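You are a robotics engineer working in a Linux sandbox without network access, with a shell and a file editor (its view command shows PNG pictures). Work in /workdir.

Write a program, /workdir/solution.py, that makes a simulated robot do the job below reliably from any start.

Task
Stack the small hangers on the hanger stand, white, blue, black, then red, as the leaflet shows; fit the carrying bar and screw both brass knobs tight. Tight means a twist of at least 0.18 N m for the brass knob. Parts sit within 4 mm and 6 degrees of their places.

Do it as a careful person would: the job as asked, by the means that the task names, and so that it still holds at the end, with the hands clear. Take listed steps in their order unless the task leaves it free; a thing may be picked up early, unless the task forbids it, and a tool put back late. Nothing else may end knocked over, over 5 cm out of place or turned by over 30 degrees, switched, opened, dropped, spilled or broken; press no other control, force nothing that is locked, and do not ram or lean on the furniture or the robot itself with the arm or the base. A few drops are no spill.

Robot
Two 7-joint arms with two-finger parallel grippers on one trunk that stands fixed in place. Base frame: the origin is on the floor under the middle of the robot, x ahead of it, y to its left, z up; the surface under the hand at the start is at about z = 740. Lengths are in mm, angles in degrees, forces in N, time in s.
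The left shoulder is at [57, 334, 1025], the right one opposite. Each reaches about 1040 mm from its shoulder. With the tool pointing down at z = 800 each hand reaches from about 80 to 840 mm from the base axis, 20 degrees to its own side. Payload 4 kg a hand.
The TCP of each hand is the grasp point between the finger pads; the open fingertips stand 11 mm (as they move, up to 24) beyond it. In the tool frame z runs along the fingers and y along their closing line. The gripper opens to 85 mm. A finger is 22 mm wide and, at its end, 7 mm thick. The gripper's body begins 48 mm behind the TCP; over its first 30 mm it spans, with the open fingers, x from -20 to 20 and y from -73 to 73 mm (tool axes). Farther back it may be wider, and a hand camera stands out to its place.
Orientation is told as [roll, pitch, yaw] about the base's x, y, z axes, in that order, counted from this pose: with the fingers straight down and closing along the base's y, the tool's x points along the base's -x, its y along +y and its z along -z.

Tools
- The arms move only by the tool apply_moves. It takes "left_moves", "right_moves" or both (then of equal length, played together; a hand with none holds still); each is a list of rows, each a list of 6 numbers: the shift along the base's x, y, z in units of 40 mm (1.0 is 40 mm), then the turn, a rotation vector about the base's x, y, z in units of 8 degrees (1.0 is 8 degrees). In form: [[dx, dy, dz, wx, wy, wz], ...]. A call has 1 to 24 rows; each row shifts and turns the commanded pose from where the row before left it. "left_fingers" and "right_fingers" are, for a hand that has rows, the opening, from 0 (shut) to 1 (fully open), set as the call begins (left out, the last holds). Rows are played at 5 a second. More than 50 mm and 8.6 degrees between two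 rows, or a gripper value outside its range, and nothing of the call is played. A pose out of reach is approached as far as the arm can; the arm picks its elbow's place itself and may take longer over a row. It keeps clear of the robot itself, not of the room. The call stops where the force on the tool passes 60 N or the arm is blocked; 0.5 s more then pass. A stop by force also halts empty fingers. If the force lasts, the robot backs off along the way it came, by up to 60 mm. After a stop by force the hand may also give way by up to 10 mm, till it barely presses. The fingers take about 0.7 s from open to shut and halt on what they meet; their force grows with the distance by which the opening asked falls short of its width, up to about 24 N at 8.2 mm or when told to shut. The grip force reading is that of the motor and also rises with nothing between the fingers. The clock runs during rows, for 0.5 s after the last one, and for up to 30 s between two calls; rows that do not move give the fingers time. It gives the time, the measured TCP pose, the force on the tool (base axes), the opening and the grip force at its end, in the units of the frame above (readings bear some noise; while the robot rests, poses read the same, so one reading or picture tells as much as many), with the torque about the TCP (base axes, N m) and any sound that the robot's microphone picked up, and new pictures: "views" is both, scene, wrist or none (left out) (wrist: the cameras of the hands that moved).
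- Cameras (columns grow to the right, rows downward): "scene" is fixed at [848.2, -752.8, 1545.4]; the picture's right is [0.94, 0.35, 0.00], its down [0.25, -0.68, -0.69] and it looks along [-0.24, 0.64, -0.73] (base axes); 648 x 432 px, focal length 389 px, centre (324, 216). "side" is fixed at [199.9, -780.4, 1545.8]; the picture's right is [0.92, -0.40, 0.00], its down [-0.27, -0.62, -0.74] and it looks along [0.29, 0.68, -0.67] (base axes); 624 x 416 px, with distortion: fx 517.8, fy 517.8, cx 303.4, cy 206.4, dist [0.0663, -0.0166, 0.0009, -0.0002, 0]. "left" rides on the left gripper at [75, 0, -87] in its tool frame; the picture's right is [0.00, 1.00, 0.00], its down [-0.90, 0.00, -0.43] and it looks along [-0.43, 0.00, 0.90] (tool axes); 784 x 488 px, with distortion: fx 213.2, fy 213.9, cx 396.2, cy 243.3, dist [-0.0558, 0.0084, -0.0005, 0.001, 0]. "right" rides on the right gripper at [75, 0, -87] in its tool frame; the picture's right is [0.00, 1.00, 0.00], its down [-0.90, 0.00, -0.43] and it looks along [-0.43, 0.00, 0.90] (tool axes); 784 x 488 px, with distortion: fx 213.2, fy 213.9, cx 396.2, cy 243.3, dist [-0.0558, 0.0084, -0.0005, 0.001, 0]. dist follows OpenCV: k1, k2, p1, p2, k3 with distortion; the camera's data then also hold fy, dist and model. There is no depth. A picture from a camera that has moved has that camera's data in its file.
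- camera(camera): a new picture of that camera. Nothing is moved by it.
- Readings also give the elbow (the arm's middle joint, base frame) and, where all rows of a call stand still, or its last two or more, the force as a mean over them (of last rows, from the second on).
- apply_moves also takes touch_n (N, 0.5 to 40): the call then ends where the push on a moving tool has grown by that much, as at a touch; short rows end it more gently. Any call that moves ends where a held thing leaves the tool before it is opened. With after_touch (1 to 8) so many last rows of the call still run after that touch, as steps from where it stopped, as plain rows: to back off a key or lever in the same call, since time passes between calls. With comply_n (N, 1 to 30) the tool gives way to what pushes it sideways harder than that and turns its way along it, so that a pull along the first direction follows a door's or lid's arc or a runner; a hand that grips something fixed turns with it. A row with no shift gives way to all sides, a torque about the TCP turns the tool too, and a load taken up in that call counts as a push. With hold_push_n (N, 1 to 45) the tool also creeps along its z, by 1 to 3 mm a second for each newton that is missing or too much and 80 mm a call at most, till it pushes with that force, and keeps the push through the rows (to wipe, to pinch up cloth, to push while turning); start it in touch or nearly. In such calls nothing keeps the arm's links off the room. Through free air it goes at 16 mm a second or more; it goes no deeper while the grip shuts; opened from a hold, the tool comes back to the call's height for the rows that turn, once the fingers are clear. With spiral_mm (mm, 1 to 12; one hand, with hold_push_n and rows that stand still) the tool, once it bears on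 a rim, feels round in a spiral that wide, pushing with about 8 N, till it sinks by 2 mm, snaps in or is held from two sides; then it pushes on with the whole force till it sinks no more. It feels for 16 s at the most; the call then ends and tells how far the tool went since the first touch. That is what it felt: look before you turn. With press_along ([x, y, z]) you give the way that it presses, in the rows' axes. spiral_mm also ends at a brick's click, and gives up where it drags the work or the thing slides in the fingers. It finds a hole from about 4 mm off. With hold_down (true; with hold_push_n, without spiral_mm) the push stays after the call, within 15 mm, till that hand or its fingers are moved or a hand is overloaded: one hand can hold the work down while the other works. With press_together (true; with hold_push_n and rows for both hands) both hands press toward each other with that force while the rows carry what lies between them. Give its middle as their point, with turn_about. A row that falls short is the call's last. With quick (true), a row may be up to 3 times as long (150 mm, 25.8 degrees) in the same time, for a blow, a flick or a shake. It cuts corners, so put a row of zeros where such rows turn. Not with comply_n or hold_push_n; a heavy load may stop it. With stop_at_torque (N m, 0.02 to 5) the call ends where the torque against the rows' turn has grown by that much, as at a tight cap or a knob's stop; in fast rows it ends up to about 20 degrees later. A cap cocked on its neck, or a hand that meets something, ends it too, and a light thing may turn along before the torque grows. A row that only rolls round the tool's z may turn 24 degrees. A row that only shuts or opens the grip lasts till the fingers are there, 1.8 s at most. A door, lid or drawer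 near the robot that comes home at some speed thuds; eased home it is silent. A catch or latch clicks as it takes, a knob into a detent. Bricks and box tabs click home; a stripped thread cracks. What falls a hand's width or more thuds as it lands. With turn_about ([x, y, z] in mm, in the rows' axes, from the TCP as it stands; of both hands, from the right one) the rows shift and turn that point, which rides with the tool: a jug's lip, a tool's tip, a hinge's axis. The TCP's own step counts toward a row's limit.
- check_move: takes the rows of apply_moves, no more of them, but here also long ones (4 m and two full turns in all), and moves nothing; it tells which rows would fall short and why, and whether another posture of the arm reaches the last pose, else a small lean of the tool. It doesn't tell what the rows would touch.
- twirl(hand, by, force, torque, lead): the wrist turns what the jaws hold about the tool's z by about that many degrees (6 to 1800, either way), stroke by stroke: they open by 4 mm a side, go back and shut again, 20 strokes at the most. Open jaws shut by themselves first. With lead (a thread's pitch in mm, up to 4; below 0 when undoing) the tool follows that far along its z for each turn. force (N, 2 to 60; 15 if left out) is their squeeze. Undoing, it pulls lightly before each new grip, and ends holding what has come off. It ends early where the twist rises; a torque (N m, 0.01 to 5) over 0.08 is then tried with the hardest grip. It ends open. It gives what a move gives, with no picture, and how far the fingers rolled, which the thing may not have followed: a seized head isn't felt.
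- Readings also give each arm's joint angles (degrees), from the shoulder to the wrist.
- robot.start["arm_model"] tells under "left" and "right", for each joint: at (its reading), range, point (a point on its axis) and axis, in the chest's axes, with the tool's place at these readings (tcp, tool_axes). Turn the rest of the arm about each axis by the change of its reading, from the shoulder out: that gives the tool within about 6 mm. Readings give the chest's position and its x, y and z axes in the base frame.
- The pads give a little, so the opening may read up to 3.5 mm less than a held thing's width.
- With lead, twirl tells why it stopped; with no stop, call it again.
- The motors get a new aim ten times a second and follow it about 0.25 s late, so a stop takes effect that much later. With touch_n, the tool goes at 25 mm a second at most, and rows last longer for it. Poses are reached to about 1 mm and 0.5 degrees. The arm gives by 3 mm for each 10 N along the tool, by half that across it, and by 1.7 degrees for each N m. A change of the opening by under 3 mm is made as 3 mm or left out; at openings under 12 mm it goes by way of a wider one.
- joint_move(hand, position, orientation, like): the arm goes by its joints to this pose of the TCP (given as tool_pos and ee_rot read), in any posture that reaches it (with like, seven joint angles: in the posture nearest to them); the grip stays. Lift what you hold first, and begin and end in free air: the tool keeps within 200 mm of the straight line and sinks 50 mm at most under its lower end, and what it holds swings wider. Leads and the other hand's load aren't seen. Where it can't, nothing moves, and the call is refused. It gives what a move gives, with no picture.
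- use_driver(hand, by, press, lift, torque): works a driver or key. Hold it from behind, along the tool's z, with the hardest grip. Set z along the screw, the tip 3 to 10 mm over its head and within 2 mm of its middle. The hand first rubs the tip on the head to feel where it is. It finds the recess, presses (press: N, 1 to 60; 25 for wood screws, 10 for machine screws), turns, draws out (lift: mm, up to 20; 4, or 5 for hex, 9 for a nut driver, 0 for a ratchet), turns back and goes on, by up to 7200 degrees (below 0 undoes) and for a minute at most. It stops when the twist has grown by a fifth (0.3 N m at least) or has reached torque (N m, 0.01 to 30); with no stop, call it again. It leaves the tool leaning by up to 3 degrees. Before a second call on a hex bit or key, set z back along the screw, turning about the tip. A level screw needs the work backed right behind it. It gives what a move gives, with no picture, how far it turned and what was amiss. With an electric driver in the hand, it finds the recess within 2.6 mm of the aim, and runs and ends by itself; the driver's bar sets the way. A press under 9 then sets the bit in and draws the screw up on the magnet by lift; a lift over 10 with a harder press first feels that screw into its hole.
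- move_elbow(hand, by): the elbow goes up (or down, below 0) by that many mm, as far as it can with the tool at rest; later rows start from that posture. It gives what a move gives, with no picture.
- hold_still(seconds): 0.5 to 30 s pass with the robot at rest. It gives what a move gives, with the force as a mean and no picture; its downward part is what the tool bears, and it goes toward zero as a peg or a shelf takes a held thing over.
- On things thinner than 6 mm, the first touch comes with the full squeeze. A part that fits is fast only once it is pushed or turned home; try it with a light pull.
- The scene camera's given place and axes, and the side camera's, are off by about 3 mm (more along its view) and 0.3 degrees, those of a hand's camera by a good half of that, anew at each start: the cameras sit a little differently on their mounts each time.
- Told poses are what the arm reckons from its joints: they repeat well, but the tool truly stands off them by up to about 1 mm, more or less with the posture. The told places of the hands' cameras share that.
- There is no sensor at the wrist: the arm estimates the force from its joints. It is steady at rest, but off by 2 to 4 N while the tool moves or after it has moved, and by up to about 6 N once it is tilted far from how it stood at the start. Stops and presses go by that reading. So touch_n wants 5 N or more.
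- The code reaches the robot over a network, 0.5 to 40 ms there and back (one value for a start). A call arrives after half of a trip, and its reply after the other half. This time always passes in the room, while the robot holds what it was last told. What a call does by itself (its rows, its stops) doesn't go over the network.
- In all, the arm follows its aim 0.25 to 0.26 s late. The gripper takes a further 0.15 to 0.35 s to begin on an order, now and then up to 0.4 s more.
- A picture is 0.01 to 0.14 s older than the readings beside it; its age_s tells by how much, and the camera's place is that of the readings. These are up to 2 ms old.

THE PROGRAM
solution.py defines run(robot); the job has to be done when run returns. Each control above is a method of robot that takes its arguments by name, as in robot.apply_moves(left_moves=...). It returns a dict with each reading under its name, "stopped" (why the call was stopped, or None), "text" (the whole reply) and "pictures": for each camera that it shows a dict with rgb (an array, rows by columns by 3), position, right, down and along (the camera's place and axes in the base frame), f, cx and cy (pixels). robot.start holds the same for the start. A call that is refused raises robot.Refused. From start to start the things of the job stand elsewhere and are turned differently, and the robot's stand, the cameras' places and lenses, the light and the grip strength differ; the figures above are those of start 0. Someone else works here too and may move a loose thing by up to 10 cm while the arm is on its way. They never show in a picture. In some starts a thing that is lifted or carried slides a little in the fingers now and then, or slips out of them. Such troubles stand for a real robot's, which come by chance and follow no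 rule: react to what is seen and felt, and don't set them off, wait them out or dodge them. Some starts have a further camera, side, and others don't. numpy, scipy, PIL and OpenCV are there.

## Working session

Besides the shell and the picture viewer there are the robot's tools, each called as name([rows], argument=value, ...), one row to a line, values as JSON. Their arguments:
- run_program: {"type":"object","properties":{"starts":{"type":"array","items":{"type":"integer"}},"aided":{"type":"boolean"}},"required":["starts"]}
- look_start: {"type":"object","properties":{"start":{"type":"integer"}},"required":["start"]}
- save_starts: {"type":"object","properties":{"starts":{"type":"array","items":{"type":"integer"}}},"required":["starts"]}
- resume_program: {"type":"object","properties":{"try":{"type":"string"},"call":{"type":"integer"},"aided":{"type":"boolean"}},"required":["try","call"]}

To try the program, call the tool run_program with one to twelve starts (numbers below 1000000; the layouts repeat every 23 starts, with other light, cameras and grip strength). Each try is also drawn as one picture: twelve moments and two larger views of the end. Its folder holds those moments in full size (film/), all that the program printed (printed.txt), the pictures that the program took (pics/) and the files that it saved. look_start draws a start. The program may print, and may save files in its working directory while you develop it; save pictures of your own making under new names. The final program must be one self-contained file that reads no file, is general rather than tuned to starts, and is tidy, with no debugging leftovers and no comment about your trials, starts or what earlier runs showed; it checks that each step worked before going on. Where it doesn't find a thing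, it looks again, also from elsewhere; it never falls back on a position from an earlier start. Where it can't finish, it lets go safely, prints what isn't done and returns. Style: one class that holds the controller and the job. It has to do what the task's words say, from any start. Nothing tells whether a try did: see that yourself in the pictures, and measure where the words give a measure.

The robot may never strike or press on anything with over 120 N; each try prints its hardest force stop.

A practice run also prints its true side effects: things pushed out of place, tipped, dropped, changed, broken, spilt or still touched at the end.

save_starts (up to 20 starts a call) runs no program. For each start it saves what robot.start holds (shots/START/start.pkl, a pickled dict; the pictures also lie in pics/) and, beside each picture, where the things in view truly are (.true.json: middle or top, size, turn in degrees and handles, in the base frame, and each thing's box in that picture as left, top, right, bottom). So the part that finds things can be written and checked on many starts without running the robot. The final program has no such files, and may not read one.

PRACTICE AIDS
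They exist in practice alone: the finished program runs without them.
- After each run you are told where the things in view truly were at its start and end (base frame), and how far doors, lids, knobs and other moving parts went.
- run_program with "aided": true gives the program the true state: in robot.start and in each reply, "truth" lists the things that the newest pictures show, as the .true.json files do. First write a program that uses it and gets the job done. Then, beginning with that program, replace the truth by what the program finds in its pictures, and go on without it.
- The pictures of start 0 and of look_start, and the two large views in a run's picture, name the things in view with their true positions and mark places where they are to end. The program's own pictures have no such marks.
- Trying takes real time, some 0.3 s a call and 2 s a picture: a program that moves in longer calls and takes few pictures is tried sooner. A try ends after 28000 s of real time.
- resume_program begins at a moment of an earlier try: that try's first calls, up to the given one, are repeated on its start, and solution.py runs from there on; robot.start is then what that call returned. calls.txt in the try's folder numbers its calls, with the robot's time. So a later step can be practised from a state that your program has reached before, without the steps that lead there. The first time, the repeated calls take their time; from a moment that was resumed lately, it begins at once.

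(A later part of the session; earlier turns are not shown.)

```bash
cd /workdir; cat src/a_head.py src/a_init.py src/b_geom.py src/c_see.py
```

```text
"""Builds the hanger caddy: four hangers on the stand, the carrying bar, two brass knobs screwed tight.

Lengths are in mm and angles in degrees. A frame is a 4 x 4 matrix. A hand's pose is the vector
(x, y, z, roll, pitch, yaw), with the yaw unwrapped. A part's frame has its origin on the underside, midway
between the posts, holes or corners, x along that line and y toward the hook or the stand's apex.
"""
import itertools

import cv2
import numpy as np
from scipy import fft
from scipy.spatial.transform import Rotation

HANDS = ('left', 'right')
HANGERS = ('white', 'blue', 'black', 'red')
KNOBS = ('first knob', 'second knob')

TABLE = 740.0
POST = 122.0                    # posts, holes and hanger corners lie this far from the middle
PLATE, SHOULDER, STUD = 20.0, 95.0, 121.0       # heights on the stand
HEIGHT = {'hanger': 10.0, 'bar': 13.0, 'knob': 23.0, 'stand': PLATE}

CELL = 3.0                      # of the map of the table
MAP_X, MAP_Y = np.arange(200, 1010, CELL), np.arange(-660, 780, CELL)

# The mix of red, green and blue (in units of the table's) that is higher inside a part than around it.
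CONTRAST = {'white': (0, 0, 1), 'blue': (-1, 0, .6), 'black': (-1, 0, 0), 'red': (1, -1.6, 0),
            'wood': (0, -1, 0), 'brass': (.4, .4, -1.2), 'steel': (0, .3, .5)}

# Edges of a fully open finger pad that the hand's camera sees, in the tool frame.
PAD_EDGES = np.array([[(9.7, 47.5, 10), (9.7, 44, 10)], [(7, 42, 10), (-6, 42.1, 10)],
                      [(-11, 42.8, 4), (-11, 42.8, -24)], [(-10.6, 43.5, -25.9), (-10.6, 45.5, -25.9)]])
# How far a fitted frame may stray: shifts along and turns about x, y and z.
ON_TABLE = (8, 8, 1.5, .15, .15, 4)
IN_HAND = {'hanger': (6, .5, 3, 3, 6, .7), 'bar': (6, .5, 3, 3, 6, .7), 'knob': (.5, .3, 4, .3, 1, .1)}

TIP = 23.5                      # the fingertips stand this far beyond the TCP when they hold something
OPENING = {'hanger': 28.0, 'bar': 38.0, 'knob': 44.0}       # of the fingers, to take a part or let it go
WIDTH = {'hanger': 8.0, 'bar': 26.0, 'knob': 28.0}
SIDE = {'left': 1, 'right': -1}
# The hand behind its fingers, as balls (x, y, z, radius) in the tool frame.
HAND_BALLS = np.array([(81, 0, -99, 21), (58, 30, -155, 22), (58, -30, -155, 22), (-50, 10, -100, 24),
                       (-50, -10, -100, 24), (0, 30, -62, 24), (0, -30, -62, 24), (0, 0, -90, 42), (0, 0, -150, 46),
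                       (0, 0, -230, 48), (0, 0, -310, 55)], float)


class Caddy:
    """The controller and the job."""

    def __init__(self, robot):
        self.robot, self.last = robot, robot.start
        self.shapes = self.make_shapes()
        self.mount = {}             # each hand's camera in its tool frame
        self.lens = {}              # and its last view, for its optics
        self.where = {}             # frames of the things that lie or stand somewhere
        self.seated = {}            # frames, in the stand's, of the parts that are on it
        self.load = None            # the name of the part in a hand and its frame in the tool's
        self.wall = 520.0           # at the table's left end; taken to be near till it is seen
        self.blind = {}             # costs of grips, by hand and kind, for what the camera can't see of the load
        self.tried = []             # the (part, hand, grip) of each pick that was begun
        self.shoulder, self.links = {}, {}
        for hand in HANDS:
            model = robot.start['arm_model'][hand]
            joints = np.array([model['point'][1], model['point'][3], model['point'][5], model['tcp']])
            self.shoulder[hand] = robot.start['chest position'] + joints[0] @ np.array(robot.start['chest axes'])
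            self.links[hand] = np.linalg.norm(np.diff(joints, axis=0), axis=1)
        self.grips = {kind: self.make_grips(kind) for kind in WIDTH}

    # ------------------------------------------------------------------ frames and shapes

    @staticmethod
    def frame(x=0.0, y=0.0, z=0.0, roll=0.0, pitch=0.0, yaw=0.0):
        f = np.eye(4)
        f[:3, :3] = Rotation.from_euler('xyz', [roll, pitch, yaw], degrees=True).as_matrix()
        f[:3, 3] = x, y, z
        return f

    @classmethod
    def tool(cls, pose):
        """The tool's frame at a hand pose."""
        return cls.frame(*pose) @ np.diag([-1.0, 1.0, -1.0, 1.0])

    @staticmethod
    def poses_of(tools):
        """The hand poses of tool frames, with the yaw still wrapped."""
        turns = Rotation.from_matrix(tools[..., :3, :3].reshape(-1, 3, 3) * (-1, 1, -1))
        return np.c_[tools[..., :3, 3].reshape(-1, 3), turns.as_euler('xyz', degrees=True)]

    @staticmethod
    def place(f, points):
        return np.asarray(points, float) @ f[:3, :3].T + f[:3, 3]

    @staticmethod
    def heading(f):
        return np.degrees(np.arctan2(f[1, 0], f[0, 0]))

    @staticmethod
    def lean(f):
        return np.degrees(np.arccos(np.clip(f[2, 2], -1, 1)))

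    @staticmethod
    def wrap(angle):
        return (angle + 180) % 360 - 180

    @staticmethod
    def kind(name):
        return 'hanger' if name in HANGERS else 'knob' if name in KNOBS else name

    @staticmethod
    def colour(name):
        return name if name in HANGERS else 'brass' if name in KNOBS else 'steel' if name == 'stud' else 'wood'

    @classmethod
    def make_shapes(cls):
        """For each kind of part: its flat outline (rim, normals, distance field) and its round bodies."""
        def arc(x, y, r, start, end):
            a = np.radians(np.linspace(start, end, 2 + int(abs(end - start) / 15)))
            return np.c_[x + r * np.cos(a), y + r * np.sin(a)]

        def body(x, *profile):
            return np.concatenate([np.c_[arc(x, 0, r, 0, 360), np.full(26, z)] for r, z in profile])

        outlines = {
            'hanger': [np.r_[arc(POST, 0, 17, -90, 66), [(19.7, 64.4), (4, 78), (4, 90)], arc(0, 114, 24, -40, 200),
                             [(-19.5, 103.6), (-15.4, 105.1)], arc(0, 114, 16, 200, -35), [(-4, 94.3), (-4, 78), (-19.7, 64.4)],
                             arc(-POST, 0, 17, 114, 270)],
                       np.r_[arc(POST, 0, 9, 66, -90), arc(-POST, 0, 9, 270, 114), [(-19.5, 56), (19.5, 56)]]],
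            'bar': [np.array([(138, -13), (138, 13), (-138, 13), (-138, -13.0)]),
                    arc(POST, 0, 5, 360, 15), arc(-POST, 0, 5, 360, 15)],
            'stand': [np.r_[arc(133, -16, 10, -90, 0), [(143, 20), (30, 82), (-30, 82), (-143, 20)],
                            arc(-133, -16, 10, 180, 270)]],
            'knob': [arc(0, 0, 14, 0, 345)],
            'stud': [arc(0, 0, 4, 0, 345)],
            'leaflet': [np.array([(210, 0), (210, 200), (-210, 200), (-210, 0.0)])]}
        bodies = {'stand': [body(x, (r, low), (r, high)) for x in (POST, -POST)
                            for r, low, high in ((8, PLATE, SHOULDER - 2), (4, SHOULDER, STUD))],
                  'knob': [body(0, (12.9, 0), (13.8, 15.3), (11.9, 19.7), (7, 22), (1, 23))],
                  'stud': [body(0, (3.8, 4), (3.8, 12), (3.3, 13))]}
        shapes = {}
        for kind, loops in outlines.items():
            rim, normals = [], []
            for loop in loops:
                for a, b in zip(loop, np.roll(loop, -1, 0)):
                    length = np.linalg.norm(b - a)
                    n = max(1, round(length / 3))
                    rim.append(a + (np.arange(n)[:, None] + .5) / n * (b - a))
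                    normals.append(np.tile([b[1] - a[1], a[0] - b[0]], (n, 1)) / length)
            solid = np.zeros((1001, 1001), np.uint8)
            cv2.fillPoly(solid, [np.round((loop[:, ::-1] + 250) * 32).astype(np.int32) for loop in loops], 1, shift=4)
            field = (cv2.distanceTransform(1 - solid, cv2.DIST_L2, 5) - cv2.distanceTransform(solid, cv2.DIST_L2, 5)) / 2
            shapes[kind] = dict(rim=np.concatenate(rim), normals=np.concatenate(normals), field=field,
                                bodies=bodies.get(kind, []))
        return shapes

    def flat_distance(self, kind, xy):
        """How far points lie outside a part's outline, in its own plane."""
        near = np.clip(xy, -250, 250)
        i = np.round((near + 250) * 2).astype(int)
        return self.shapes[kind]['field'][i[..., 0], i[..., 1]] + np.abs(xy - near).max(-1)

    def distance(self, name, f, points):
        """About how far points lie from the part with frame f; below 0 inside it."""
        p, kind = (points - f[:3, 3]) @ f[:3, :3], self.kind(name)
        x, y, z = p[..., 0], p[..., 1], p[..., 2]
        if kind == 'leaflet':
            return np.maximum.reduce([.45 * z - .89 * y, np.abs(x) - 215, z - 270])
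        d = np.maximum(self.flat_distance(kind, p[..., :2]), np.maximum(-z, z - HEIGHT[kind]))
        if kind == 'stand':
            r = np.hypot(np.abs(x) - POST, y)
            d = np.minimum.reduce([d, np.maximum(r - 8, z - SHOULDER), np.maximum(r - 4, z - STUD)])
        return d

    # ------------------------------------------------------------------ seeing

    @staticmethod
    def project(view, points):
        """Pixel coordinates of points; far outside the picture for those behind or beside the camera."""
        c = (points - view['frame'][:3, 3]) @ view['frame'][:3, :3]
        depth = np.maximum(c[..., 2], 1e-3)
        x, y = np.clip(c[..., 0] / depth, -4, 4), np.clip(c[..., 1] / depth, -4, 4)
        k1, k2, p1, p2, k3 = view['dist']
        r2 = x * x + y * y
        k = 1 + r2 * (k1 + r2 * (k2 + r2 * k3))
        return np.stack([view['f'] * (x * k + 2 * p1 * x * y + p2 * (r2 + 2 * x * x)) + view['cx'],
                         view['fy'] * (y * k + p1 * (r2 + 2 * y * y) + 2 * p2 * x * y) + view['cy']], -1)

    @staticmethod
    def sample(image, uv, how=cv2.INTER_LINEAR):
        uv = np.clip(uv, -9, 9999).astype(np.float32)
        return cv2.remap(image, uv[..., 0], uv[..., 1], how)

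    @staticmethod
    def camera_frame(picture):
        f = np.eye(4)
        f[:3] = np.c_[picture['right'], picture['down'], picture['along'], picture['position']]
        return f

    @staticmethod
    def read_pose(reply, hand):
        return np.r_[reply[hand + '_tool_pos'], reply[hand + '_ee_rot']].astype(float)

    @staticmethod
    def free_pixels(lens, size, gap):
        """1 where the gripper doesn't hide the scene from its own camera."""
        free = np.zeros(size, np.uint8)
        free[3:-3, 3:-3] = 1
        inner = .0041 * gap
        half = np.array([(inner - .015, .07), (inner + .15, .07), (inner + .19, .29), (1.4 * inner + .38, .29),
                         (1.9, 1.2), (0, 1.2), (0, .6), (inner - .015, .6)])
        for side in (1, -1):
            cv2.fillPoly(free, [np.int32(half * (side * lens['f'], lens['fy']) + (lens['cx'], lens['cy']))], 0)
        return free

    def shows(self, view, points):
        """Which points fall on the view's usable pixels."""
        height, width = view['free'].shape
        u, v = np.clip(self.project(view, points).round(), 0, (width - 1, height - 1)).astype(int).reshape(-1, 2).T
        return view['free'][v, u].reshape(points.shape[:-1]) > 0

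    def in_sight(self, view, points, others, margin=2):
        """Which points the view shows, with none of the other things in the way."""
        ray = view['frame'][:3, 3] - points
        reach = np.linalg.norm(ray, axis=1)[:, None]
        sight = points[:, None] + (ray / reach)[:, None] * np.minimum(np.arange(4, 260, 3), reach)[..., None]
        clear = self.shows(view, points)
        for name, f in others.items():
            clear &= self.distance(name, f, sight).min(1) > margin
        return clear

    def make_view(self, reply, hand):
        """A hand's picture with its camera frame, its colours in units of the table's, and its usable pixels."""
        view = {k: v for k, v in reply['pictures'][hand].items() if k in ('f', 'fy', 'cx', 'cy', 'dist')}
        view['tool'] = self.tool(self.read_pose(reply, hand))
        view['frame'] = view['tool'] @ self.mount[hand]
        rgb = reply['pictures'][hand]['rgb'].astype(np.float32) + 8
        view['free'] = self.free_pixels(view, rgb.shape[:2], reply[hand + '_finger_gap'])
        cells = self.cells(0)[20:-45, 45:-85]
        ray = view['frame'][:3, 3] - cells
        seen = self.shows(view, cells) & (ray[..., 2] > .35 * np.linalg.norm(ray, axis=-1))
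        table = self.sample(rgb, self.project(view, cells))[seen] if seen.sum() > 500 else rgb[view['free'] > 0]
        view['rgb'] = cv2.GaussianBlur(rgb / np.median(table, 0), (0, 0), .6)
        return view

    @staticmethod
    def cells(height):
        """The points of the map, so high over the table."""
        return np.stack(np.broadcast_arrays(MAP_X[:, None], MAP_Y, TABLE + height), -1)

    def flatten(self, view, height):
        """The view laid on the map: how its lightness, red and blue differ from bare wood, and each cell's weight."""
        if height not in view:
            cells = self.cells(height)
            ray = view['frame'][:3, 3] - cells
            reach = np.linalg.norm(ray, axis=-1)
            seen = self.shows(view, cells) & (ray[..., 2] > .35 * reach)
            log = np.log(self.sample(view['rgb'], self.project(view, cells)) + 1e-5)
            tone = np.stack([log.mean(-1), log[..., 0] - log[..., 1], log[..., 2] - log[..., 1]], -1)
            bare = np.float32(seen * np.exp(-((tone / (.35, .07, .1)) ** 2).sum(-1)))
            light = cv2.blur(tone * bare[..., None], (41, 41)) / (cv2.blur(bare, (41, 41))[..., None] + .03)
            view[height] = tone - light, seen * (200 * ray[..., 2] / reach ** 2) ** 3
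        return view[height]

    def colour_map(self, views, colour, height=9):
        """For each cell of the map: 1 where it shows this colour, -1 where it doesn't, 0 where it isn't seen."""
        def ramp(v, low, high):
            return np.clip((v - low) / (high - low), 0, 1)

        total = weights = 0
        for view in views:
            tone, weight = self.flatten(view, height)
            light, red, blue = tone.transpose(2, 0, 1)
            like = {'red': ramp(red, .25, .42), 'blue': ramp(blue - red, .55, .85), 'brass': ramp(-blue, .25, .55),
                    'white': ramp(np.minimum(light + blue - red, 3 * light + .3), .25, .55),
                    'paper': ramp(blue - red, .12, .28)}
            like['black'] = ramp(1.5 * blue - light - 2 * red, .5, .9) * (1 - like['blue'])
            like['wood'] = ramp(2 * red + blue - light, .25, .5) * (1 - like['red']) * (1 - like['blue'])
            total, weights = total + (2 * like[colour] - 1) * weight, weights + weight
        return total / (weights + 1e-5)

    def match(self, kind, evidence, allowed=None, headings=None):
        """The flat frame at which a part's outline best explains the map, and how well (1 at best)."""
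        if headings is None:
            headings = {'knob': [0], 'bar': range(-180, 0, 3)}.get(kind, range(-180, 180, 3))
        n = {'knob': 10, 'leaflet': 78}.get(kind, 55)
        grid = np.stack(np.meshgrid(*[np.arange(n, -n - 1, -1) * CELL] * 2, indexing='ij'), -1)
        size = [fft.next_fast_len(s + n, True) for s in evidence.shape]
        spectrum = fft.rfft2(np.float32(evidence), size)
        best = (-1, None)
        for heading in headings:
            xy = grid @ self.frame(yaw=heading)[:2, :2]
            d = self.flat_distance(kind, xy)
            used = xy[..., 1] < (20 if kind == 'leaflet' else np.inf)
            inside, outside = used & (d < 0) & (d > -15), used & (d > 5) & (d < 14)
            pattern = np.float32(inside / inside.sum() - outside / outside.sum()) / 2
            score = fft.irfft2(spectrum * fft.rfft2(pattern, size), size)[n:n + len(MAP_X), n:n + len(MAP_Y)]
            score = score if allowed is None else score * allowed
            i, j = np.unravel_index(score.argmax(), score.shape)
            if score[i, j] > best[0]:
                best = (score[i, j], self.frame(MAP_X[i], MAP_Y[j], TABLE, yaw=heading))
        return best[1], best[0]

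    def hull_edges(self, view, f, body):
        """Points on the silhouette of a convex body (in its frame) and their outward normals in the picture."""
        uv = self.project(view, self.place(f, body))
        ring = cv2.convexHull(np.float32(uv), returnPoints=False).ravel()
        points, normals = [], []
        for a, b in zip(ring, np.roll(ring, -1)):
            step = uv[b] - uv[a]
            length = np.linalg.norm(step) + 1e-6
            n = int(np.clip(length / 2 + .7, 0, 40))
            points.append(body[a] + (np.arange(n)[:, None] + .5) / max(n, 1) * (body[b] - body[a]))
            normals.append(np.tile([step[1], -step[0]], (n, 1)) / length)
        return np.concatenate(points), np.concatenate(normals)

    def visible_edges(self, name, f, view, others):
        """The part's edges that the view shows: points in its frame, normals in the picture, colour contrast."""
        kind, colour = self.kind(name), self.colour(name)
        shape, eye = self.shapes[kind], view['frame'][:3, 3]
        flat = kind not in ('knob', 'stud')
        groups = [(*self.hull_edges(view, f, body), (0, 0, 0) if flat else CONTRAST[colour]) for body in shape['bodies']]
        if flat:
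            rim, out = shape['rim'], shape['normals']
            own_eye = (eye - f[:3, 3]) @ f[:3, :3]
            hole = (np.hypot(np.abs(rim[:, 0]) - POST, rim[:, 1]) < 6) & (kind == 'bar')
            at_foot = (((own_eye[:2] - rim) * out).sum(1) > 0) & (colour != 'white') & ~hole
            points = np.c_[rim, np.where((own_eye[2] > 0) & at_foot, 0, HEIGHT[kind])]
            along = np.c_[-out[:, 1], out[:, 0], np.zeros(len(out))]
            step = self.project(view, self.place(f, points + along / 2)) - self.project(view, self.place(f, points))
            normals = step[:, ::-1] * (-1, 1) * np.sign(own_eye[2])
            normals /= np.linalg.norm(normals, axis=1)[:, None] + 1e-9
            groups += [(points[~hole], normals[~hole], CONTRAST[colour]), (points[hole], normals[hole], (0, 0, 0))]
        points, normals = (np.concatenate([g[i] for g in groups]) for i in (0, 1))
        contrast = np.concatenate([np.tile(np.float32(g[2]), (len(g[0]), 1)) for g in groups])
        world = self.place(f, points)
        keep = self.in_sight(view, world, others)
        if flat:
            keep &= self.in_sight(view, world, {name: f}, -1)
        return points[keep], normals[keep], contrast[keep]

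    def edge_offsets(self, view, uv, normals, contrast, radius):
        """How far along each normal the picture's edge lies from the model's, in pixels, and how clear it is."""
        t = np.arange(-2 * radius - 2, 2 * radius + 2.1, .5)
        colours = self.sample(view['rgb'], uv[:, None] + t[:, None] * normals[:, None], cv2.INTER_CUBIC)
        drop = colours[:, :-3] - colours[:, 3:]
        t = t[:-3] + .75
        strength = np.where(contrast.any(1)[:, None], (drop * contrast[:, None]).sum(-1),
                            np.linalg.norm(drop * (1, 1, 1.4), axis=-1) / 2)
        left, mid, right = strength[:, :-2], strength[:, 1:-1], strength[:, 2:]
        peak = (mid >= left) & (mid > right)
        k = (peak * np.sqrt(np.clip(mid, 0, .25)) * np.exp(-(t[1:-1] / radius) ** 2 / 2)).argmax(1)
        left, mid, right, peak = (a[np.arange(len(k)), k] for a in (left, mid, right, peak))
        offset = t[k + 1] + .25 * (right - left) / np.maximum(2 * mid - left - right, 1e-6) * peak
        return offset, peak * np.clip((mid - .02) / .06, 0, 1)

    def align(self, views, edges, start, prior, spread, pivot=np.eye(4), radii=(5, 4, 3, 2, 1.5, 1.5, 1.5)):
        """Moves a frame till the model's edges lie on the pictures'.

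        edges(frame, view) gives the edges. The frame stays within about `spread` (three shifts and three turns
        in the axes of `pivot`, which rides on it) of `prior`. Returns it, the count of edges that agree and their share.
        """
        to_pivot, from_pivot = pivot, np.linalg.inv(pivot)
        nudges = [to_pivot @ self.frame(*d) @ from_pivot for d in np.eye(6) * .1]
        f, found, agree, total = start, None, 0, 0
        for step, radius in enumerate(radii):
            if step % 3 == 0:
                found = [(view, *edges(f, view)) for view in views]
            rows, offsets, clear = [np.zeros((0, 6))], [np.zeros(0)], [np.zeros(0)]
            for view, points, normals, contrast in found:
                if len(points):
                    uv = self.project(view, self.place(f, points))
                    moved = np.stack([self.project(view, self.place(f @ n, points)) for n in nudges], 1)
                    rows.append(((moved - uv[:, None]) * normals[:, None]).sum(-1) / .1)
                    offset, weight = self.edge_offsets(view, uv, normals, contrast, radius)
                    offsets.append(offset)
                    clear.append(weight)
            rows, offsets, clear = np.concatenate(rows), np.concatenate(offsets), np.concatenate(clear)
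            off = from_pivot @ np.linalg.inv(prior) @ f @ to_pivot
            off = np.r_[off[:3, 3], Rotation.from_matrix(off[:3, :3]).as_rotvec(degrees=True)]
            stiff, change, rest = 1 / np.square(spread), np.zeros(6), offsets
            for scale in (radius, radius / 2, radius / 3):
                w = clear / (1 + (rest / scale) ** 2) ** 2 / 2
                change = np.linalg.solve(rows.T @ (rows * w[:, None]) + np.diag(stiff), rows.T @ (w * offsets) - stiff * off)
                rest = offsets - rows @ change
            f = f @ to_pivot @ self.frame(*change) @ from_pivot
            agree, total = (clear * np.exp(-(rest / 1.2) ** 4)).sum(), len(rest)
        return f, agree, agree / max(total, 1)

    def fit(self, name, prior, views, spread, starts=None, ignore=(), **how):
        """The best of the alignments of a part that begin at `starts`."""
        def edges(f, view):
            riders = {part: f @ seat for part, seat in self.seated.items() if name == 'stand'}
            others = {**self.where, **riders, **view.get('load', {})}
            return self.visible_edges(name, f, view, {k: v for k, v in others.items() if k not in (name, *ignore)})

        fits = []
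        for start in starts or [prior]:
            fits.append(self.align(views, edges, start, prior, spread, **how))
            if fits[-1][2] > .85:
                break
        return max(fits, key=lambda result: result[1] * result[2])

    def calibrate(self, hand, replies):
        """Finds where the hand's camera really sits, from its pictures of the open finger pads."""
        def edges(f, view):
            points, normals = [], []
            for side in (1, -1):
                for a, b in PAD_EDGES * (1, side, 1):
                    step = np.diff(self.project(view, self.place(f, [a, b])), axis=0)[0]
                    points.append(np.linspace(a, b, 10))
                    normals.append(np.tile(step[::-1] * (-side, side) / np.linalg.norm(step), (10, 1)))
            return np.concatenate(points), np.concatenate(normals), np.tile(np.float32([-.5, -.5, 0]), (80, 1))

        told = np.mean([np.linalg.inv(self.tool(self.read_pose(r, hand))) @ self.camera_frame(r['pictures'][hand])
                        for r in replies], 0)
        told[:3, :3] = Rotation.from_matrix(told[:3, :3]).as_matrix()
        self.mount[hand] = told
        views = [dict(self.make_view(r, hand), frame=told) for r in replies]
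        fits = [self.align(views, edges, self.frame(x, y), np.eye(4), (4, 4, 4, .01, .01, .01))
                for x, y in itertools.product((0, -3, 3), repeat=2)]
        shift, _, share = max(fits, key=lambda result: result[1])
        if share > .4:
            self.mount[hand] = np.linalg.inv(shift) @ told
```

```bash
cd /workdir; cat src/d_move.py src/e_plan.py src/f_find.py
```

```text
    # ------------------------------------------------------------------ moving

    def call(self, control, **arguments):
        self.last = getattr(self.robot, control)(**arguments)
        return self.last['stopped']

    def posture(self, hand, poses):
        """With the elbow up: the arm's unused length, the wrist's bend, and its twist (unwrapped like the yaw)."""
        upper, fore, reach = self.links[hand]
        axes = Rotation.from_euler('xyz', poses[:, 3:], degrees=True).as_matrix()
        camera, back = -axes[:, :, 0], axes[:, :, 2]
        arm = poses[:, :3] + back * reach - self.shoulder[hand]
        length = np.linalg.norm(arm, axis=1)[:, None]
        along = arm / length
        up = (0, 0, 1) - along * along[:, 2:]
        foot = (upper ** 2 - fore ** 2 + length ** 2) / 2 / length
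        rise = np.sqrt(np.maximum(upper ** 2 - foot ** 2, 0))
        forearm = (arm - foot * along - rise * up / np.linalg.norm(up, axis=1)[:, None]) / fore
        bend = np.degrees(np.arccos(np.clip(-(forearm * back).sum(1), -1, 1)))
        twist = np.degrees(np.arctan2((np.cross(forearm, camera) * back).sum(1), (forearm * camera).sum(1)))
        rough = poses[:, 5] + 180 - np.degrees(np.arctan2(arm[:, 1], arm[:, 0]))
        return upper + fore - length[:, 0], bend, -SIDE[hand] * (rough + self.wrap(twist - rough))

    def unwrapped(self, hand, poses, twist=0.0):
        """The same poses, with the yaw on the turn at which the last joint stands nearest to `twist`."""
        poses = np.array(poses, float)
        flat = poses.reshape(-1, 6)
        flat[:, 5] += 360 * SIDE[hand] * np.round((self.posture(hand, flat)[2] - twist) / 360)
        return poses

    def pose(self, hand):
        return self.unwrapped(hand, self.read_pose(self.last, hand), self.last[hand + '_joint angles'][6])

    def pose_for(self, hand, tool):
        return self.unwrapped(hand, self.poses_of(tool)[0])

    def strain(self, hand, poses):
        """How awkward poses are for the arm: 0 when easy, 1 at the most that it should be asked."""
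        spare, bend, twist = self.posture(hand, poses)
        outward = 140 if hand == 'left' else 155        # the elbow swings out as the last joint nears its end
        to_other = np.linalg.norm(poses[:, :2] - self.parked(HANDS[hand == 'left'])[:2], axis=1)
        return np.max([0 * spare, (48 - spare) / 40, (spare - 420) / 40, (42 - bend) / 20, (bend - 97) / 15,
                       (twist - outward + 50) / 50, (-twist - 105) / 50, (330 - to_other) / 100], 0)

    def room(self, poses, gap, skip=(), load=None):
        """For each pose, the least distance of the hand and its load from the things around and the wall."""
        tip = np.interp(gap, (0, 34, 60, 85), (24, 23.4, 19.5, 11))
        balls = [(x, side * y, z, 0) for x in (-11, -4, 4, 11) for y in (gap / 2, gap / 2 + 7)
                 for z in (tip, tip - 14) for side in (1, -1)]
        balls += [(0, side * y, z, r) for side in (1, -1)
                  for y, z, r in ((gap / 2 + 9, tip - 32, 11), (gap / 3 + 27, tip - 50, 16), (gap / 4 + 40, -48, 16))]
        balls = np.r_[balls, HAND_BALLS]
        if load:
            kind = self.kind(load[0])
            rim = self.shapes[kind]['rim'][::3]
            for z in (0, HEIGHT[kind]):
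                balls = np.r_[balls, np.c_[self.place(load[1], np.c_[rim, np.full(len(rim), z)]), np.zeros(len(rim))]]
        axes = Rotation.from_euler('xyz', poses[:, 3:], degrees=True).as_matrix() * (-1, 1, -1)
        points = poses[:, None, :3] + balls[:, :3] @ axes.transpose(0, 2, 1)
        d = np.minimum(self.wall - points[..., 1], 8 * (points[..., 2] - balls[:, 3] - TABLE) + balls[:, 3])
        for name, f in self.where.items():
            if name not in skip:
                d = np.minimum(d, self.distance(name, f, points) - (8 if name == 'leaflet' else 0))
        return (d - balls[:, 3]).min(1)

    @staticmethod
    def steps(path, length, angle):
        """Poses along a path, at most so far apart."""
        poses = [path[0]]
        for a, b in zip(path, path[1:]):
            n = int(np.ceil(max(np.linalg.norm(b[:3] - a[:3]) / length, np.linalg.norm(b[3:] - a[3:]) / angle, 1e-6)))
            poses += [a + (b - a) * (i + 1) / n for i in range(n)]
        return np.array(poses)

    def rows(self, poses):
        turns = Rotation.from_euler('xyz', poses[:, 3:], degrees=True)
        return np.c_[np.diff(poses[:, :3], axis=0) / 40, (turns[1:] * turns[:-1].inv()).as_rotvec(degrees=True) / 8].tolist()

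    def move(self, hand, *path, pace=40, gap=None, rest=0, **how):
        """Moves through the poses in straight lines. Returns whether a touch ended it."""
        rows = self.rows(self.steps([self.pose(hand), *path], pace, 8)) if path else []
        rows += [[0.0] * 6] * rest
        if gap is not None:
            how[hand + '_fingers'] = gap / 85
        for i in range(0, len(rows), 24):
            stopped = self.call('apply_moves', **{hand + '_moves': rows[i:i + 24]}, **how)
            if stopped and 'touch_n' in how and 'as was asked' in stopped:
                return True
            if stopped:
                raise RuntimeError(f'the {hand} arm stopped: {stopped}')
        return False

    def shifted(self, hand, x=0.0, y=0.0, z=0.0):
        return self.pose(hand) + (x, y, z, 0, 0, 0)

    def settle(self, hand, pose):
        """Comes down to a pose in two steps, so that the second takes out the error of the first."""
        self.move(hand, pose + (0, 0, 4, 0, 0, 0), pace=15, rest=1)
        self.move(hand, pose, pace=15, rest=1)
        if (np.abs(pose - self.pose(hand)) > (2, 2, 3, 1.5, 1.5, 1)).any():
            raise RuntimeError(f'the {hand} hand does not reach its aim')

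    def grip(self, hand, gap):
        self.move(hand, gap=gap, rest=5)
        return self.last[hand + '_finger_gap']

    def route(self, hand, goal, gap):
        """Poses that lead to the goal within the arm's reach and clear of everything."""
        start = self.pose(hand)
        ends = np.array([start, goal])
        at_ends = self.room(ends, gap, load=self.load) - 2
        limit = max(1.1, self.strain(hand, ends).max() + .05)

        def above(pose, z, inward):
            toward = self.shoulder[hand][:2] - pose[:2]
            return np.r_[pose[:2] + toward * inward / np.linalg.norm(toward), max(z, pose[2]), pose[3:]]

        def trouble(path):
            poses = self.steps(path, 12, 5)
            away = np.linalg.norm(poses[:, None, :2] - ends[:, :2], axis=-1)
            margin = np.minimum((at_ends + away / 4).min(1), 32 if self.load else 15)
            return (np.maximum(self.strain(hand, poses) - limit, 0).max() * 100
                    + np.maximum((margin - self.room(poses, gap, load=self.load)) / np.maximum(margin, 8), 0).max() * 8)

        def in_reach(path):
            return 'fall short' not in self.robot.check_move(**{hand + '_moves': self.rows(self.steps(path, 250, 60))})['text']

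        paths = [[start, goal]]
        for z, a, b in itertools.product((850, 925, 980), (0, 50, 130), (0, 50, 130)):
            paths.append([start, above(start, z, a), above(goal, z, b), goal])
            for x, y in ((520, 250), (450, 100)):
                turn = (x, SIDE[hand] * y, max(z, 925))
                paths.append(paths[-1][:2] + [np.r_[turn, start[3:]], np.r_[turn, goal[3:]]] + paths[-1][-2:])
        second_best = []
        for path in sorted(paths, key=lambda p: len(self.steps(p, 20, 4))):
            bad = trouble(path)
            if bad == 0 and in_reach(path):
                return path[1:]
            if 0 < bad < 5:
                second_best.append((bad, path))
        for _, path in sorted(second_best, key=lambda option: option[0]):
            if in_reach(path):
                return path[1:]
        raise RuntimeError(f'there is no clear way for the {hand} hand')

    def travel(self, hand, goal, gap=None):
        """Takes a hand to a pose in free air, after the other one has made way."""
        other = HANDS[hand == 'left']
        if np.linalg.norm(self.pose(other)[:3] - self.parked(other)[:3]) > 50:
            self.park(other)
        self.follow(hand, goal, gap)

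    def follow(self, hand, goal, gap):
        for _ in range(2):
            width = max(self.last[hand + '_finger_gap'], gap or 0)
            self.move(hand, *self.route(hand, goal, width), pace=30 if self.load else 40, gap=gap, rest=1)
            if (np.abs(goal - self.pose(hand)) < (8, 8, 8, 3, 3, 3)).all():
                return
        raise RuntimeError(f'the {hand} hand does not reach its aim')

    def parked(self, hand):
        y = min(470, self.wall - 105) if hand == 'left' else -480
        return self.unwrapped(hand, (290, y, 1080, 0, 0, 190 * SIDE[hand]))

    def park(self, hand):
        self.follow(hand, self.parked(hand), 30)
        self.call('move_elbow', hand=hand, by=150)

    def look(self, hand):
        self.move(hand, rest=1, views='wrist')
        self.lens[hand] = self.make_view(self.last, hand)
        return self.lens[hand]

    # ------------------------------------------------------------------ planning

    def make_grips(self, kind):
        """Ways to take a part: the tool's frames in the part's, and their costs."""
        if kind == 'hanger':
            spots = [(x, -13, 0, abs(x) / 100) for x in (0, 25, -25, 50, -50)]
            spots += [(side * x, 68.7 - .446 * x, -24 * side, .3 + x / 100) for x in (45, 65) for side in (1, -1)]
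            ways = itertools.product(spots, (0, 180), (0, 10, -10, 20, -20, 28, -28), (0,))
        elif kind == 'bar':
            spots = [(x, 0, 0, abs(x) / 100) for x in (0, 25, -25, 50, -50)]
            ways = itertools.product(spots, (0,), (0, 10, -10, 20, -20, 28, -28), (0, 5, -5, 10, -10))
        else:
            ways = itertools.product([(0, 0, 0, 0)], (0,), (0, 15, -15, 25, -25, 35, -35), (0,))
        frames, costs = [], []
        for (x, y, yaw, cost), flip, pitch, roll in ways:
            z = (3.5 if kind == 'knob' else 2) + np.abs(np.sin(np.radians([pitch, roll]))) @ (11, OPENING[kind] / 2 + 7)
            frames.append(self.tool((x, y, z, roll, pitch, yaw + flip)) @ self.frame(z=-TIP))
            costs.append(cost + (pitch / 30) ** 2 + (roll / 8) ** 2)
        return np.array(frames), np.array(costs)

    def blind_costs(self, hand, kind):
        """For each grip, a cost for how little the hand's camera would see of the part sliding in the fingers."""
        if kind == 'knob':
            return 0
        shape = self.shapes[kind]
        view = dict(self.lens[hand], frame=self.mount[hand])
        view['free'] = self.free_pixels(view, view['free'].shape, WIDTH[kind])
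        top, costs = np.c_[shape['rim'], np.full(len(shape['rim']), HEIGHT[kind])], []
        for grip in self.grips[kind][0]:
            slide = grip[:2, 0] / np.linalg.norm(grip[:2, 0])
            seen = self.shows(view, self.place(np.linalg.inv(grip), top))
            costs.append(2 * max(0, 1 - ((shape['normals'][seen] @ slide) ** 2).sum() / 12))
        return np.array(costs)

    def twins(self, name, f):
        """The frames at which a part looks the same as at f."""
        step = {'knob': 15, 'bar': 180}.get(self.kind(name), 360)
        return np.array([f @ self.frame(yaw=yaw) for yaw in range(0, 360, step)])

    def visit_costs(self, hand, tools, rise, gap, skip):
        """The cost of coming down by `rise` to each tool frame; endless where the hand can't."""
        poses = self.unwrapped(hand, self.poses_of(tools))
        up = np.array([0, 0, rise, 0, 0, 0])
        strain = np.maximum(self.strain(hand, poses), self.strain(hand, poses + up))
        costs = np.full(len(poses), np.inf)
        fine = strain <= 1
        if fine.any():
            room = np.min([self.room(poses[fine] + up * part, gap, skip) for part in (0, .3, .6, 1)], 0)
            costs[fine] = np.where(room > 1.5, 1.5 * strain[fine] ** 2 + np.maximum(1 - room / 10, 0), np.inf)
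        return costs.reshape(tools.shape[:-2])

    def put_costs(self, hand, name, goal):
        """For each grip and each twin of the goal, the cost of putting the part there."""
        kind = self.kind(name)
        tools = self.twins(name, goal)[None] @ self.grips[kind][0][:, None]
        on_stand = goal[2, 3] > TABLE + PLATE / 2
        costs = self.visit_costs(hand, tools, TABLE + STUD + 15 - goal[2, 3] if on_stand else 45, OPENING[kind],
                                 (name, *self.seated))
        if kind == 'knob' and on_stand:
            costs[tools[..., 2, 2] > -.999] = np.inf
        return costs

    def choose(self, name, source, put_costs):
        """The cheapest (cost, hand, grip, twin of the source, twin of the goal) by which a part can be carried."""
        kind, best = self.kind(name), (np.inf,)
        grips, own = self.grips[kind]
        for hand, put in put_costs.items():
            take = self.visit_costs(hand, self.twins(name, source)[None] @ grips[:, None], 45, OPENING[kind], (name,))
            costs = own + self.blind[hand, kind] + take.min(1) + put.min(1)
            for part, used, grip in self.tried:
                if (part, used) == (name, hand):
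                    costs += .15 + .3 * (np.arange(len(costs)) == grip)
            i = costs.argmin()
            if costs[i] < best[0]:
                best = (costs[i], hand, i, take[i].argmin(), put[i].argmin())
        return best

    def spare_room(self, name, f):
        """How far a part at f would lie from the other things."""
        rim = self.shapes[self.kind(name)]['rim'][::2]
        points = self.place(f, np.c_[rim, np.full(len(rim), 5)])
        skip = (name, *self.seated) if name == 'stand' else (name,)
        return min(self.wall - 20 - points[:, 1].max(), points[:, 0].min() - 270, points[:, 1].min() + 470,
                   *(self.distance(other, g, points).min() for other, g in self.where.items() if other not in skip))

    def free_places(self, name, headings):
        """Places on the bare table for a part, the most central first."""
        places = [self.frame(x, y, TABLE, yaw=yaw) for x in range(340, 700, 40) for y in range(-320, 321, 40)
                  for yaw in headings]
        places.sort(key=lambda f: np.hypot(f[0, 3] - 480, f[1, 3]))
        return (f for f in places if self.spare_room(name, f) > 45)

    def press_poses(self, name, shift):
        """The hand, and its poses before and after, that can best slide a part by pressing on its top."""
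        f, kind = self.where[name], self.kind(name)
        spots = {'stand': [(0, 22)], 'bar': [(0, 0)], 'hanger': [(0, -13), (0, 64)]}[kind]
        point = max(self.place(f, [(x, y, HEIGHT[kind]) for x, y in spots]), key=lambda p: p @ shift)
        ways = np.array(list(itertools.product((0, -15, -30, -40), range(0, 360, 15))))
        tools = np.array([self.tool((*point, 0, pitch, yaw)) @ self.frame(-10 * (pitch < 0), 0, -24) for pitch, yaw in ways])
        best = (np.inf,)
        for hand in HANDS:
            costs = (ways[:, 0] / 40) ** 2
            for part in (0, .5, 1):
                costs += self.visit_costs(hand, self.frame(*shift * part + (0, 0, 12)) @ tools, 30, 0, ()) / 3
            if costs.min() < best[0]:
                best = (costs.min(), hand, self.pose_for(hand, tools[costs.argmin()]))
        return best

    def slides(self, name, longest):
        """Shifts toward the robot by which a part can slide over the table without meeting anything."""
        f = self.where[name]
        margin = min(6, self.spare_room(name, f) - 1)
        for angle in np.radians((180, 155, 205, 125, 235, 90, 270)):
            for length in range(15, longest + 1, 15):
                shift = length * np.array([np.cos(angle), np.sin(angle), 0])
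                if self.spare_room(name, self.frame(*shift) @ f) < margin:
                    break
                yield shift

    # ------------------------------------------------------------------ finding things

    def find_room(self, views):
        """Finds the wall at the table's left end and the leaflet behind the parts."""
        maps = [self.flatten(view, 9) for view in views]
        step = sum(np.linalg.norm(np.gradient(tone, axis=1), axis=-1) * cv2.erode(weight, np.ones((1, 5)))
                   for tone, weight in maps) / (sum(weight for _, weight in maps) + 1e-5)
        edge = np.median(cv2.dilate(step, np.ones((1, 5)))[(MAP_X > 300) & (MAP_X < 950)], 0) * (MAP_Y > 480)
        self.wall = MAP_Y[edge.argmax()] + 10 if edge.max() > .04 else MAP_Y[-1]
        allowed = (MAP_X[:, None] > 750) & (np.abs(MAP_Y) < 350)
        f, score = self.match('leaflet', self.colour_map(views, 'paper'), allowed, range(-110, -69, 2))
        if score > .4:
            self.where['leaflet'] = f

    def find(self, name, views, reach=np.inf):
        """Looks for a part on the table within `reach` of where it was. Notes and returns its frame, or None."""
        kind, known = self.kind(name), self.where.get(name)
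        cells = self.cells(5)
        allowed = np.float32((cells[..., 1] < self.wall) & (cells[..., 1] > -560))
        if known is not None:
            away = np.linalg.norm(cells[..., :2] - known[:2, 3], axis=-1)
            allowed *= (away < reach) * (1 - np.minimum(away, 200) / 2000)
        for other in {'knob': KNOBS + ('leaflet',), 'bar': ('stand', 'leaflet')}.get(kind, ('leaflet',)):
            if other != name and other in self.where and other not in self.seated:
                allowed *= self.distance(other, self.where[other], cells) > 5
        riders = [part for part in self.seated if name == 'stand']
        top = [name, *(part for part in riders if part in HANGERS)][-1]
        height = round(self.seated[top][2, 3]) + 9 if top != name else 9
        rough, score = self.match(self.kind(top), self.colour_map(views, self.colour(top), height), allowed)
        fits = [self.fit(name, f, views, ON_TABLE) for f in (known, rough if score > .25 else None) if f is not None]
        f, count, share = max(fits, key=lambda result: result[1] * result[2], default=(None, 0, 0))
        if share < .45 or count < (12 if kind == 'knob' else 50):
            return None
        self.note(name, f)
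        return self.where[name]

    def note(self, name, f):
        """Notes where a part lies on the table; what sits on the stand goes with it."""
        x, y, _ = self.place(f, (0, 0, SHOULDER if name == 'stand' else 0))
        self.where[name] = f = self.frame(x, y, TABLE, yaw=self.heading(f))
        if name == 'stand':
            self.where.update({part: f @ seat for part, seat in self.seated.items()})

    def survey(self):
        """Looks over the whole table with both hands and finds all that isn't on the stand yet."""
        views = []
        for places in (((470, 240, 1040, 0), (670, 240, 1010, -20)), ((380, 330, 990, 10), (600, 80, 1020, -10))):
            for hand in HANDS:
                replies = []
                for x, y, z, pitch in places:
                    self.follow(hand, self.unwrapped(hand, (x, y * SIDE[hand], z, 0, pitch, 20 * SIDE[hand])), 85)
                    self.move(hand, rest=1, views='wrist')
                    replies.append(self.last)
                self.park(hand)
                if hand not in self.mount:
                    self.calibrate(hand, replies)
                views += [self.make_view(reply, hand) for reply in replies]
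                self.lens[hand] = views[-1]
                self.blind.update({(hand, kind): self.blind_costs(hand, kind) for kind in WIDTH})
            self.find_room(views)
            loose = [name for name in ('stand', 'bar') + HANGERS + KNOBS if name not in self.seated]
            for name in loose[1:]:
                self.where.pop(name, None)
            missing = [name for name in loose if self.find(name, views) is None]
            if not missing:
                return
        raise RuntimeError('cannot find: ' + ', '.join(missing))

    def measure_load(self, view, needed=True):
        """Finds how the part sits in the fingers now. Returns its frame."""
        name, held = self.load
        pads = np.linalg.inv(held) @ self.frame(z=TIP - 4)
        prior = view['tool'] @ held
        slides = [(x, 0, 0, 0, pitch) for x, pitch in itertools.product((0, -6, 6, -12, 12), (0, -5, 5, -10, 10))]
        slides[1:1] = [(0, 0, z, roll, pitch) for z, roll, pitch in itertools.product((0, 5), (0, 7, -7), (0, 7, -7))][1:]
        starts = [prior @ pads @ self.frame(*slide) @ np.linalg.inv(pads) for slide in slides]
        f, count, share = self.fit(name, prior, [view], IN_HAND[self.kind(name)], starts, tuple(self.where), pivot=pads)
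        if share > .35:
            self.load = name, np.linalg.inv(view['tool']) @ f
        elif needed:
            raise RuntimeError(f'the {name} is not seen in the hand')
        view['load'] = {name: view['tool'] @ self.load[1]}
        return view['load'][name]

    def viewpoint(self, hand, pose):
        """A pose near this one, turned alike, from which the camera sees both posts past the hand and its load."""
        stand, back = self.where['stand'], self.frame(yaw=pose[5])[:3, :3]
        marks = self.place(stand, [(x, y, z) for x in (POST, -POST) for y in (-10, 10) for z in (60, 80, 100, 125)])
        best, least = pose, np.inf
        for shift in itertools.product((0, 60, 120, 170, -60), (0, 45, -45, 90, -90), (25, 65)):
            there = pose + np.r_[back @ shift, 0, 0, 0]
            strain = self.strain(hand, there[None])[0]
            if strain <= 1 and self.room(there[None], 30, load=self.load)[0] > 12:
                view = dict(self.lens[hand], frame=self.tool(there) @ self.mount[hand])
                others = {self.load[0]: self.tool(there) @ self.load[1]}
                seen = self.in_sight(view, marks, others, 5).reshape(2, -1).mean(1)
                cost = np.linalg.norm(shift) / 250 + strain / 5 - 2 * seen.min() - seen.max()
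                if cost < least:
                    best, least = there, cost
        return best
```

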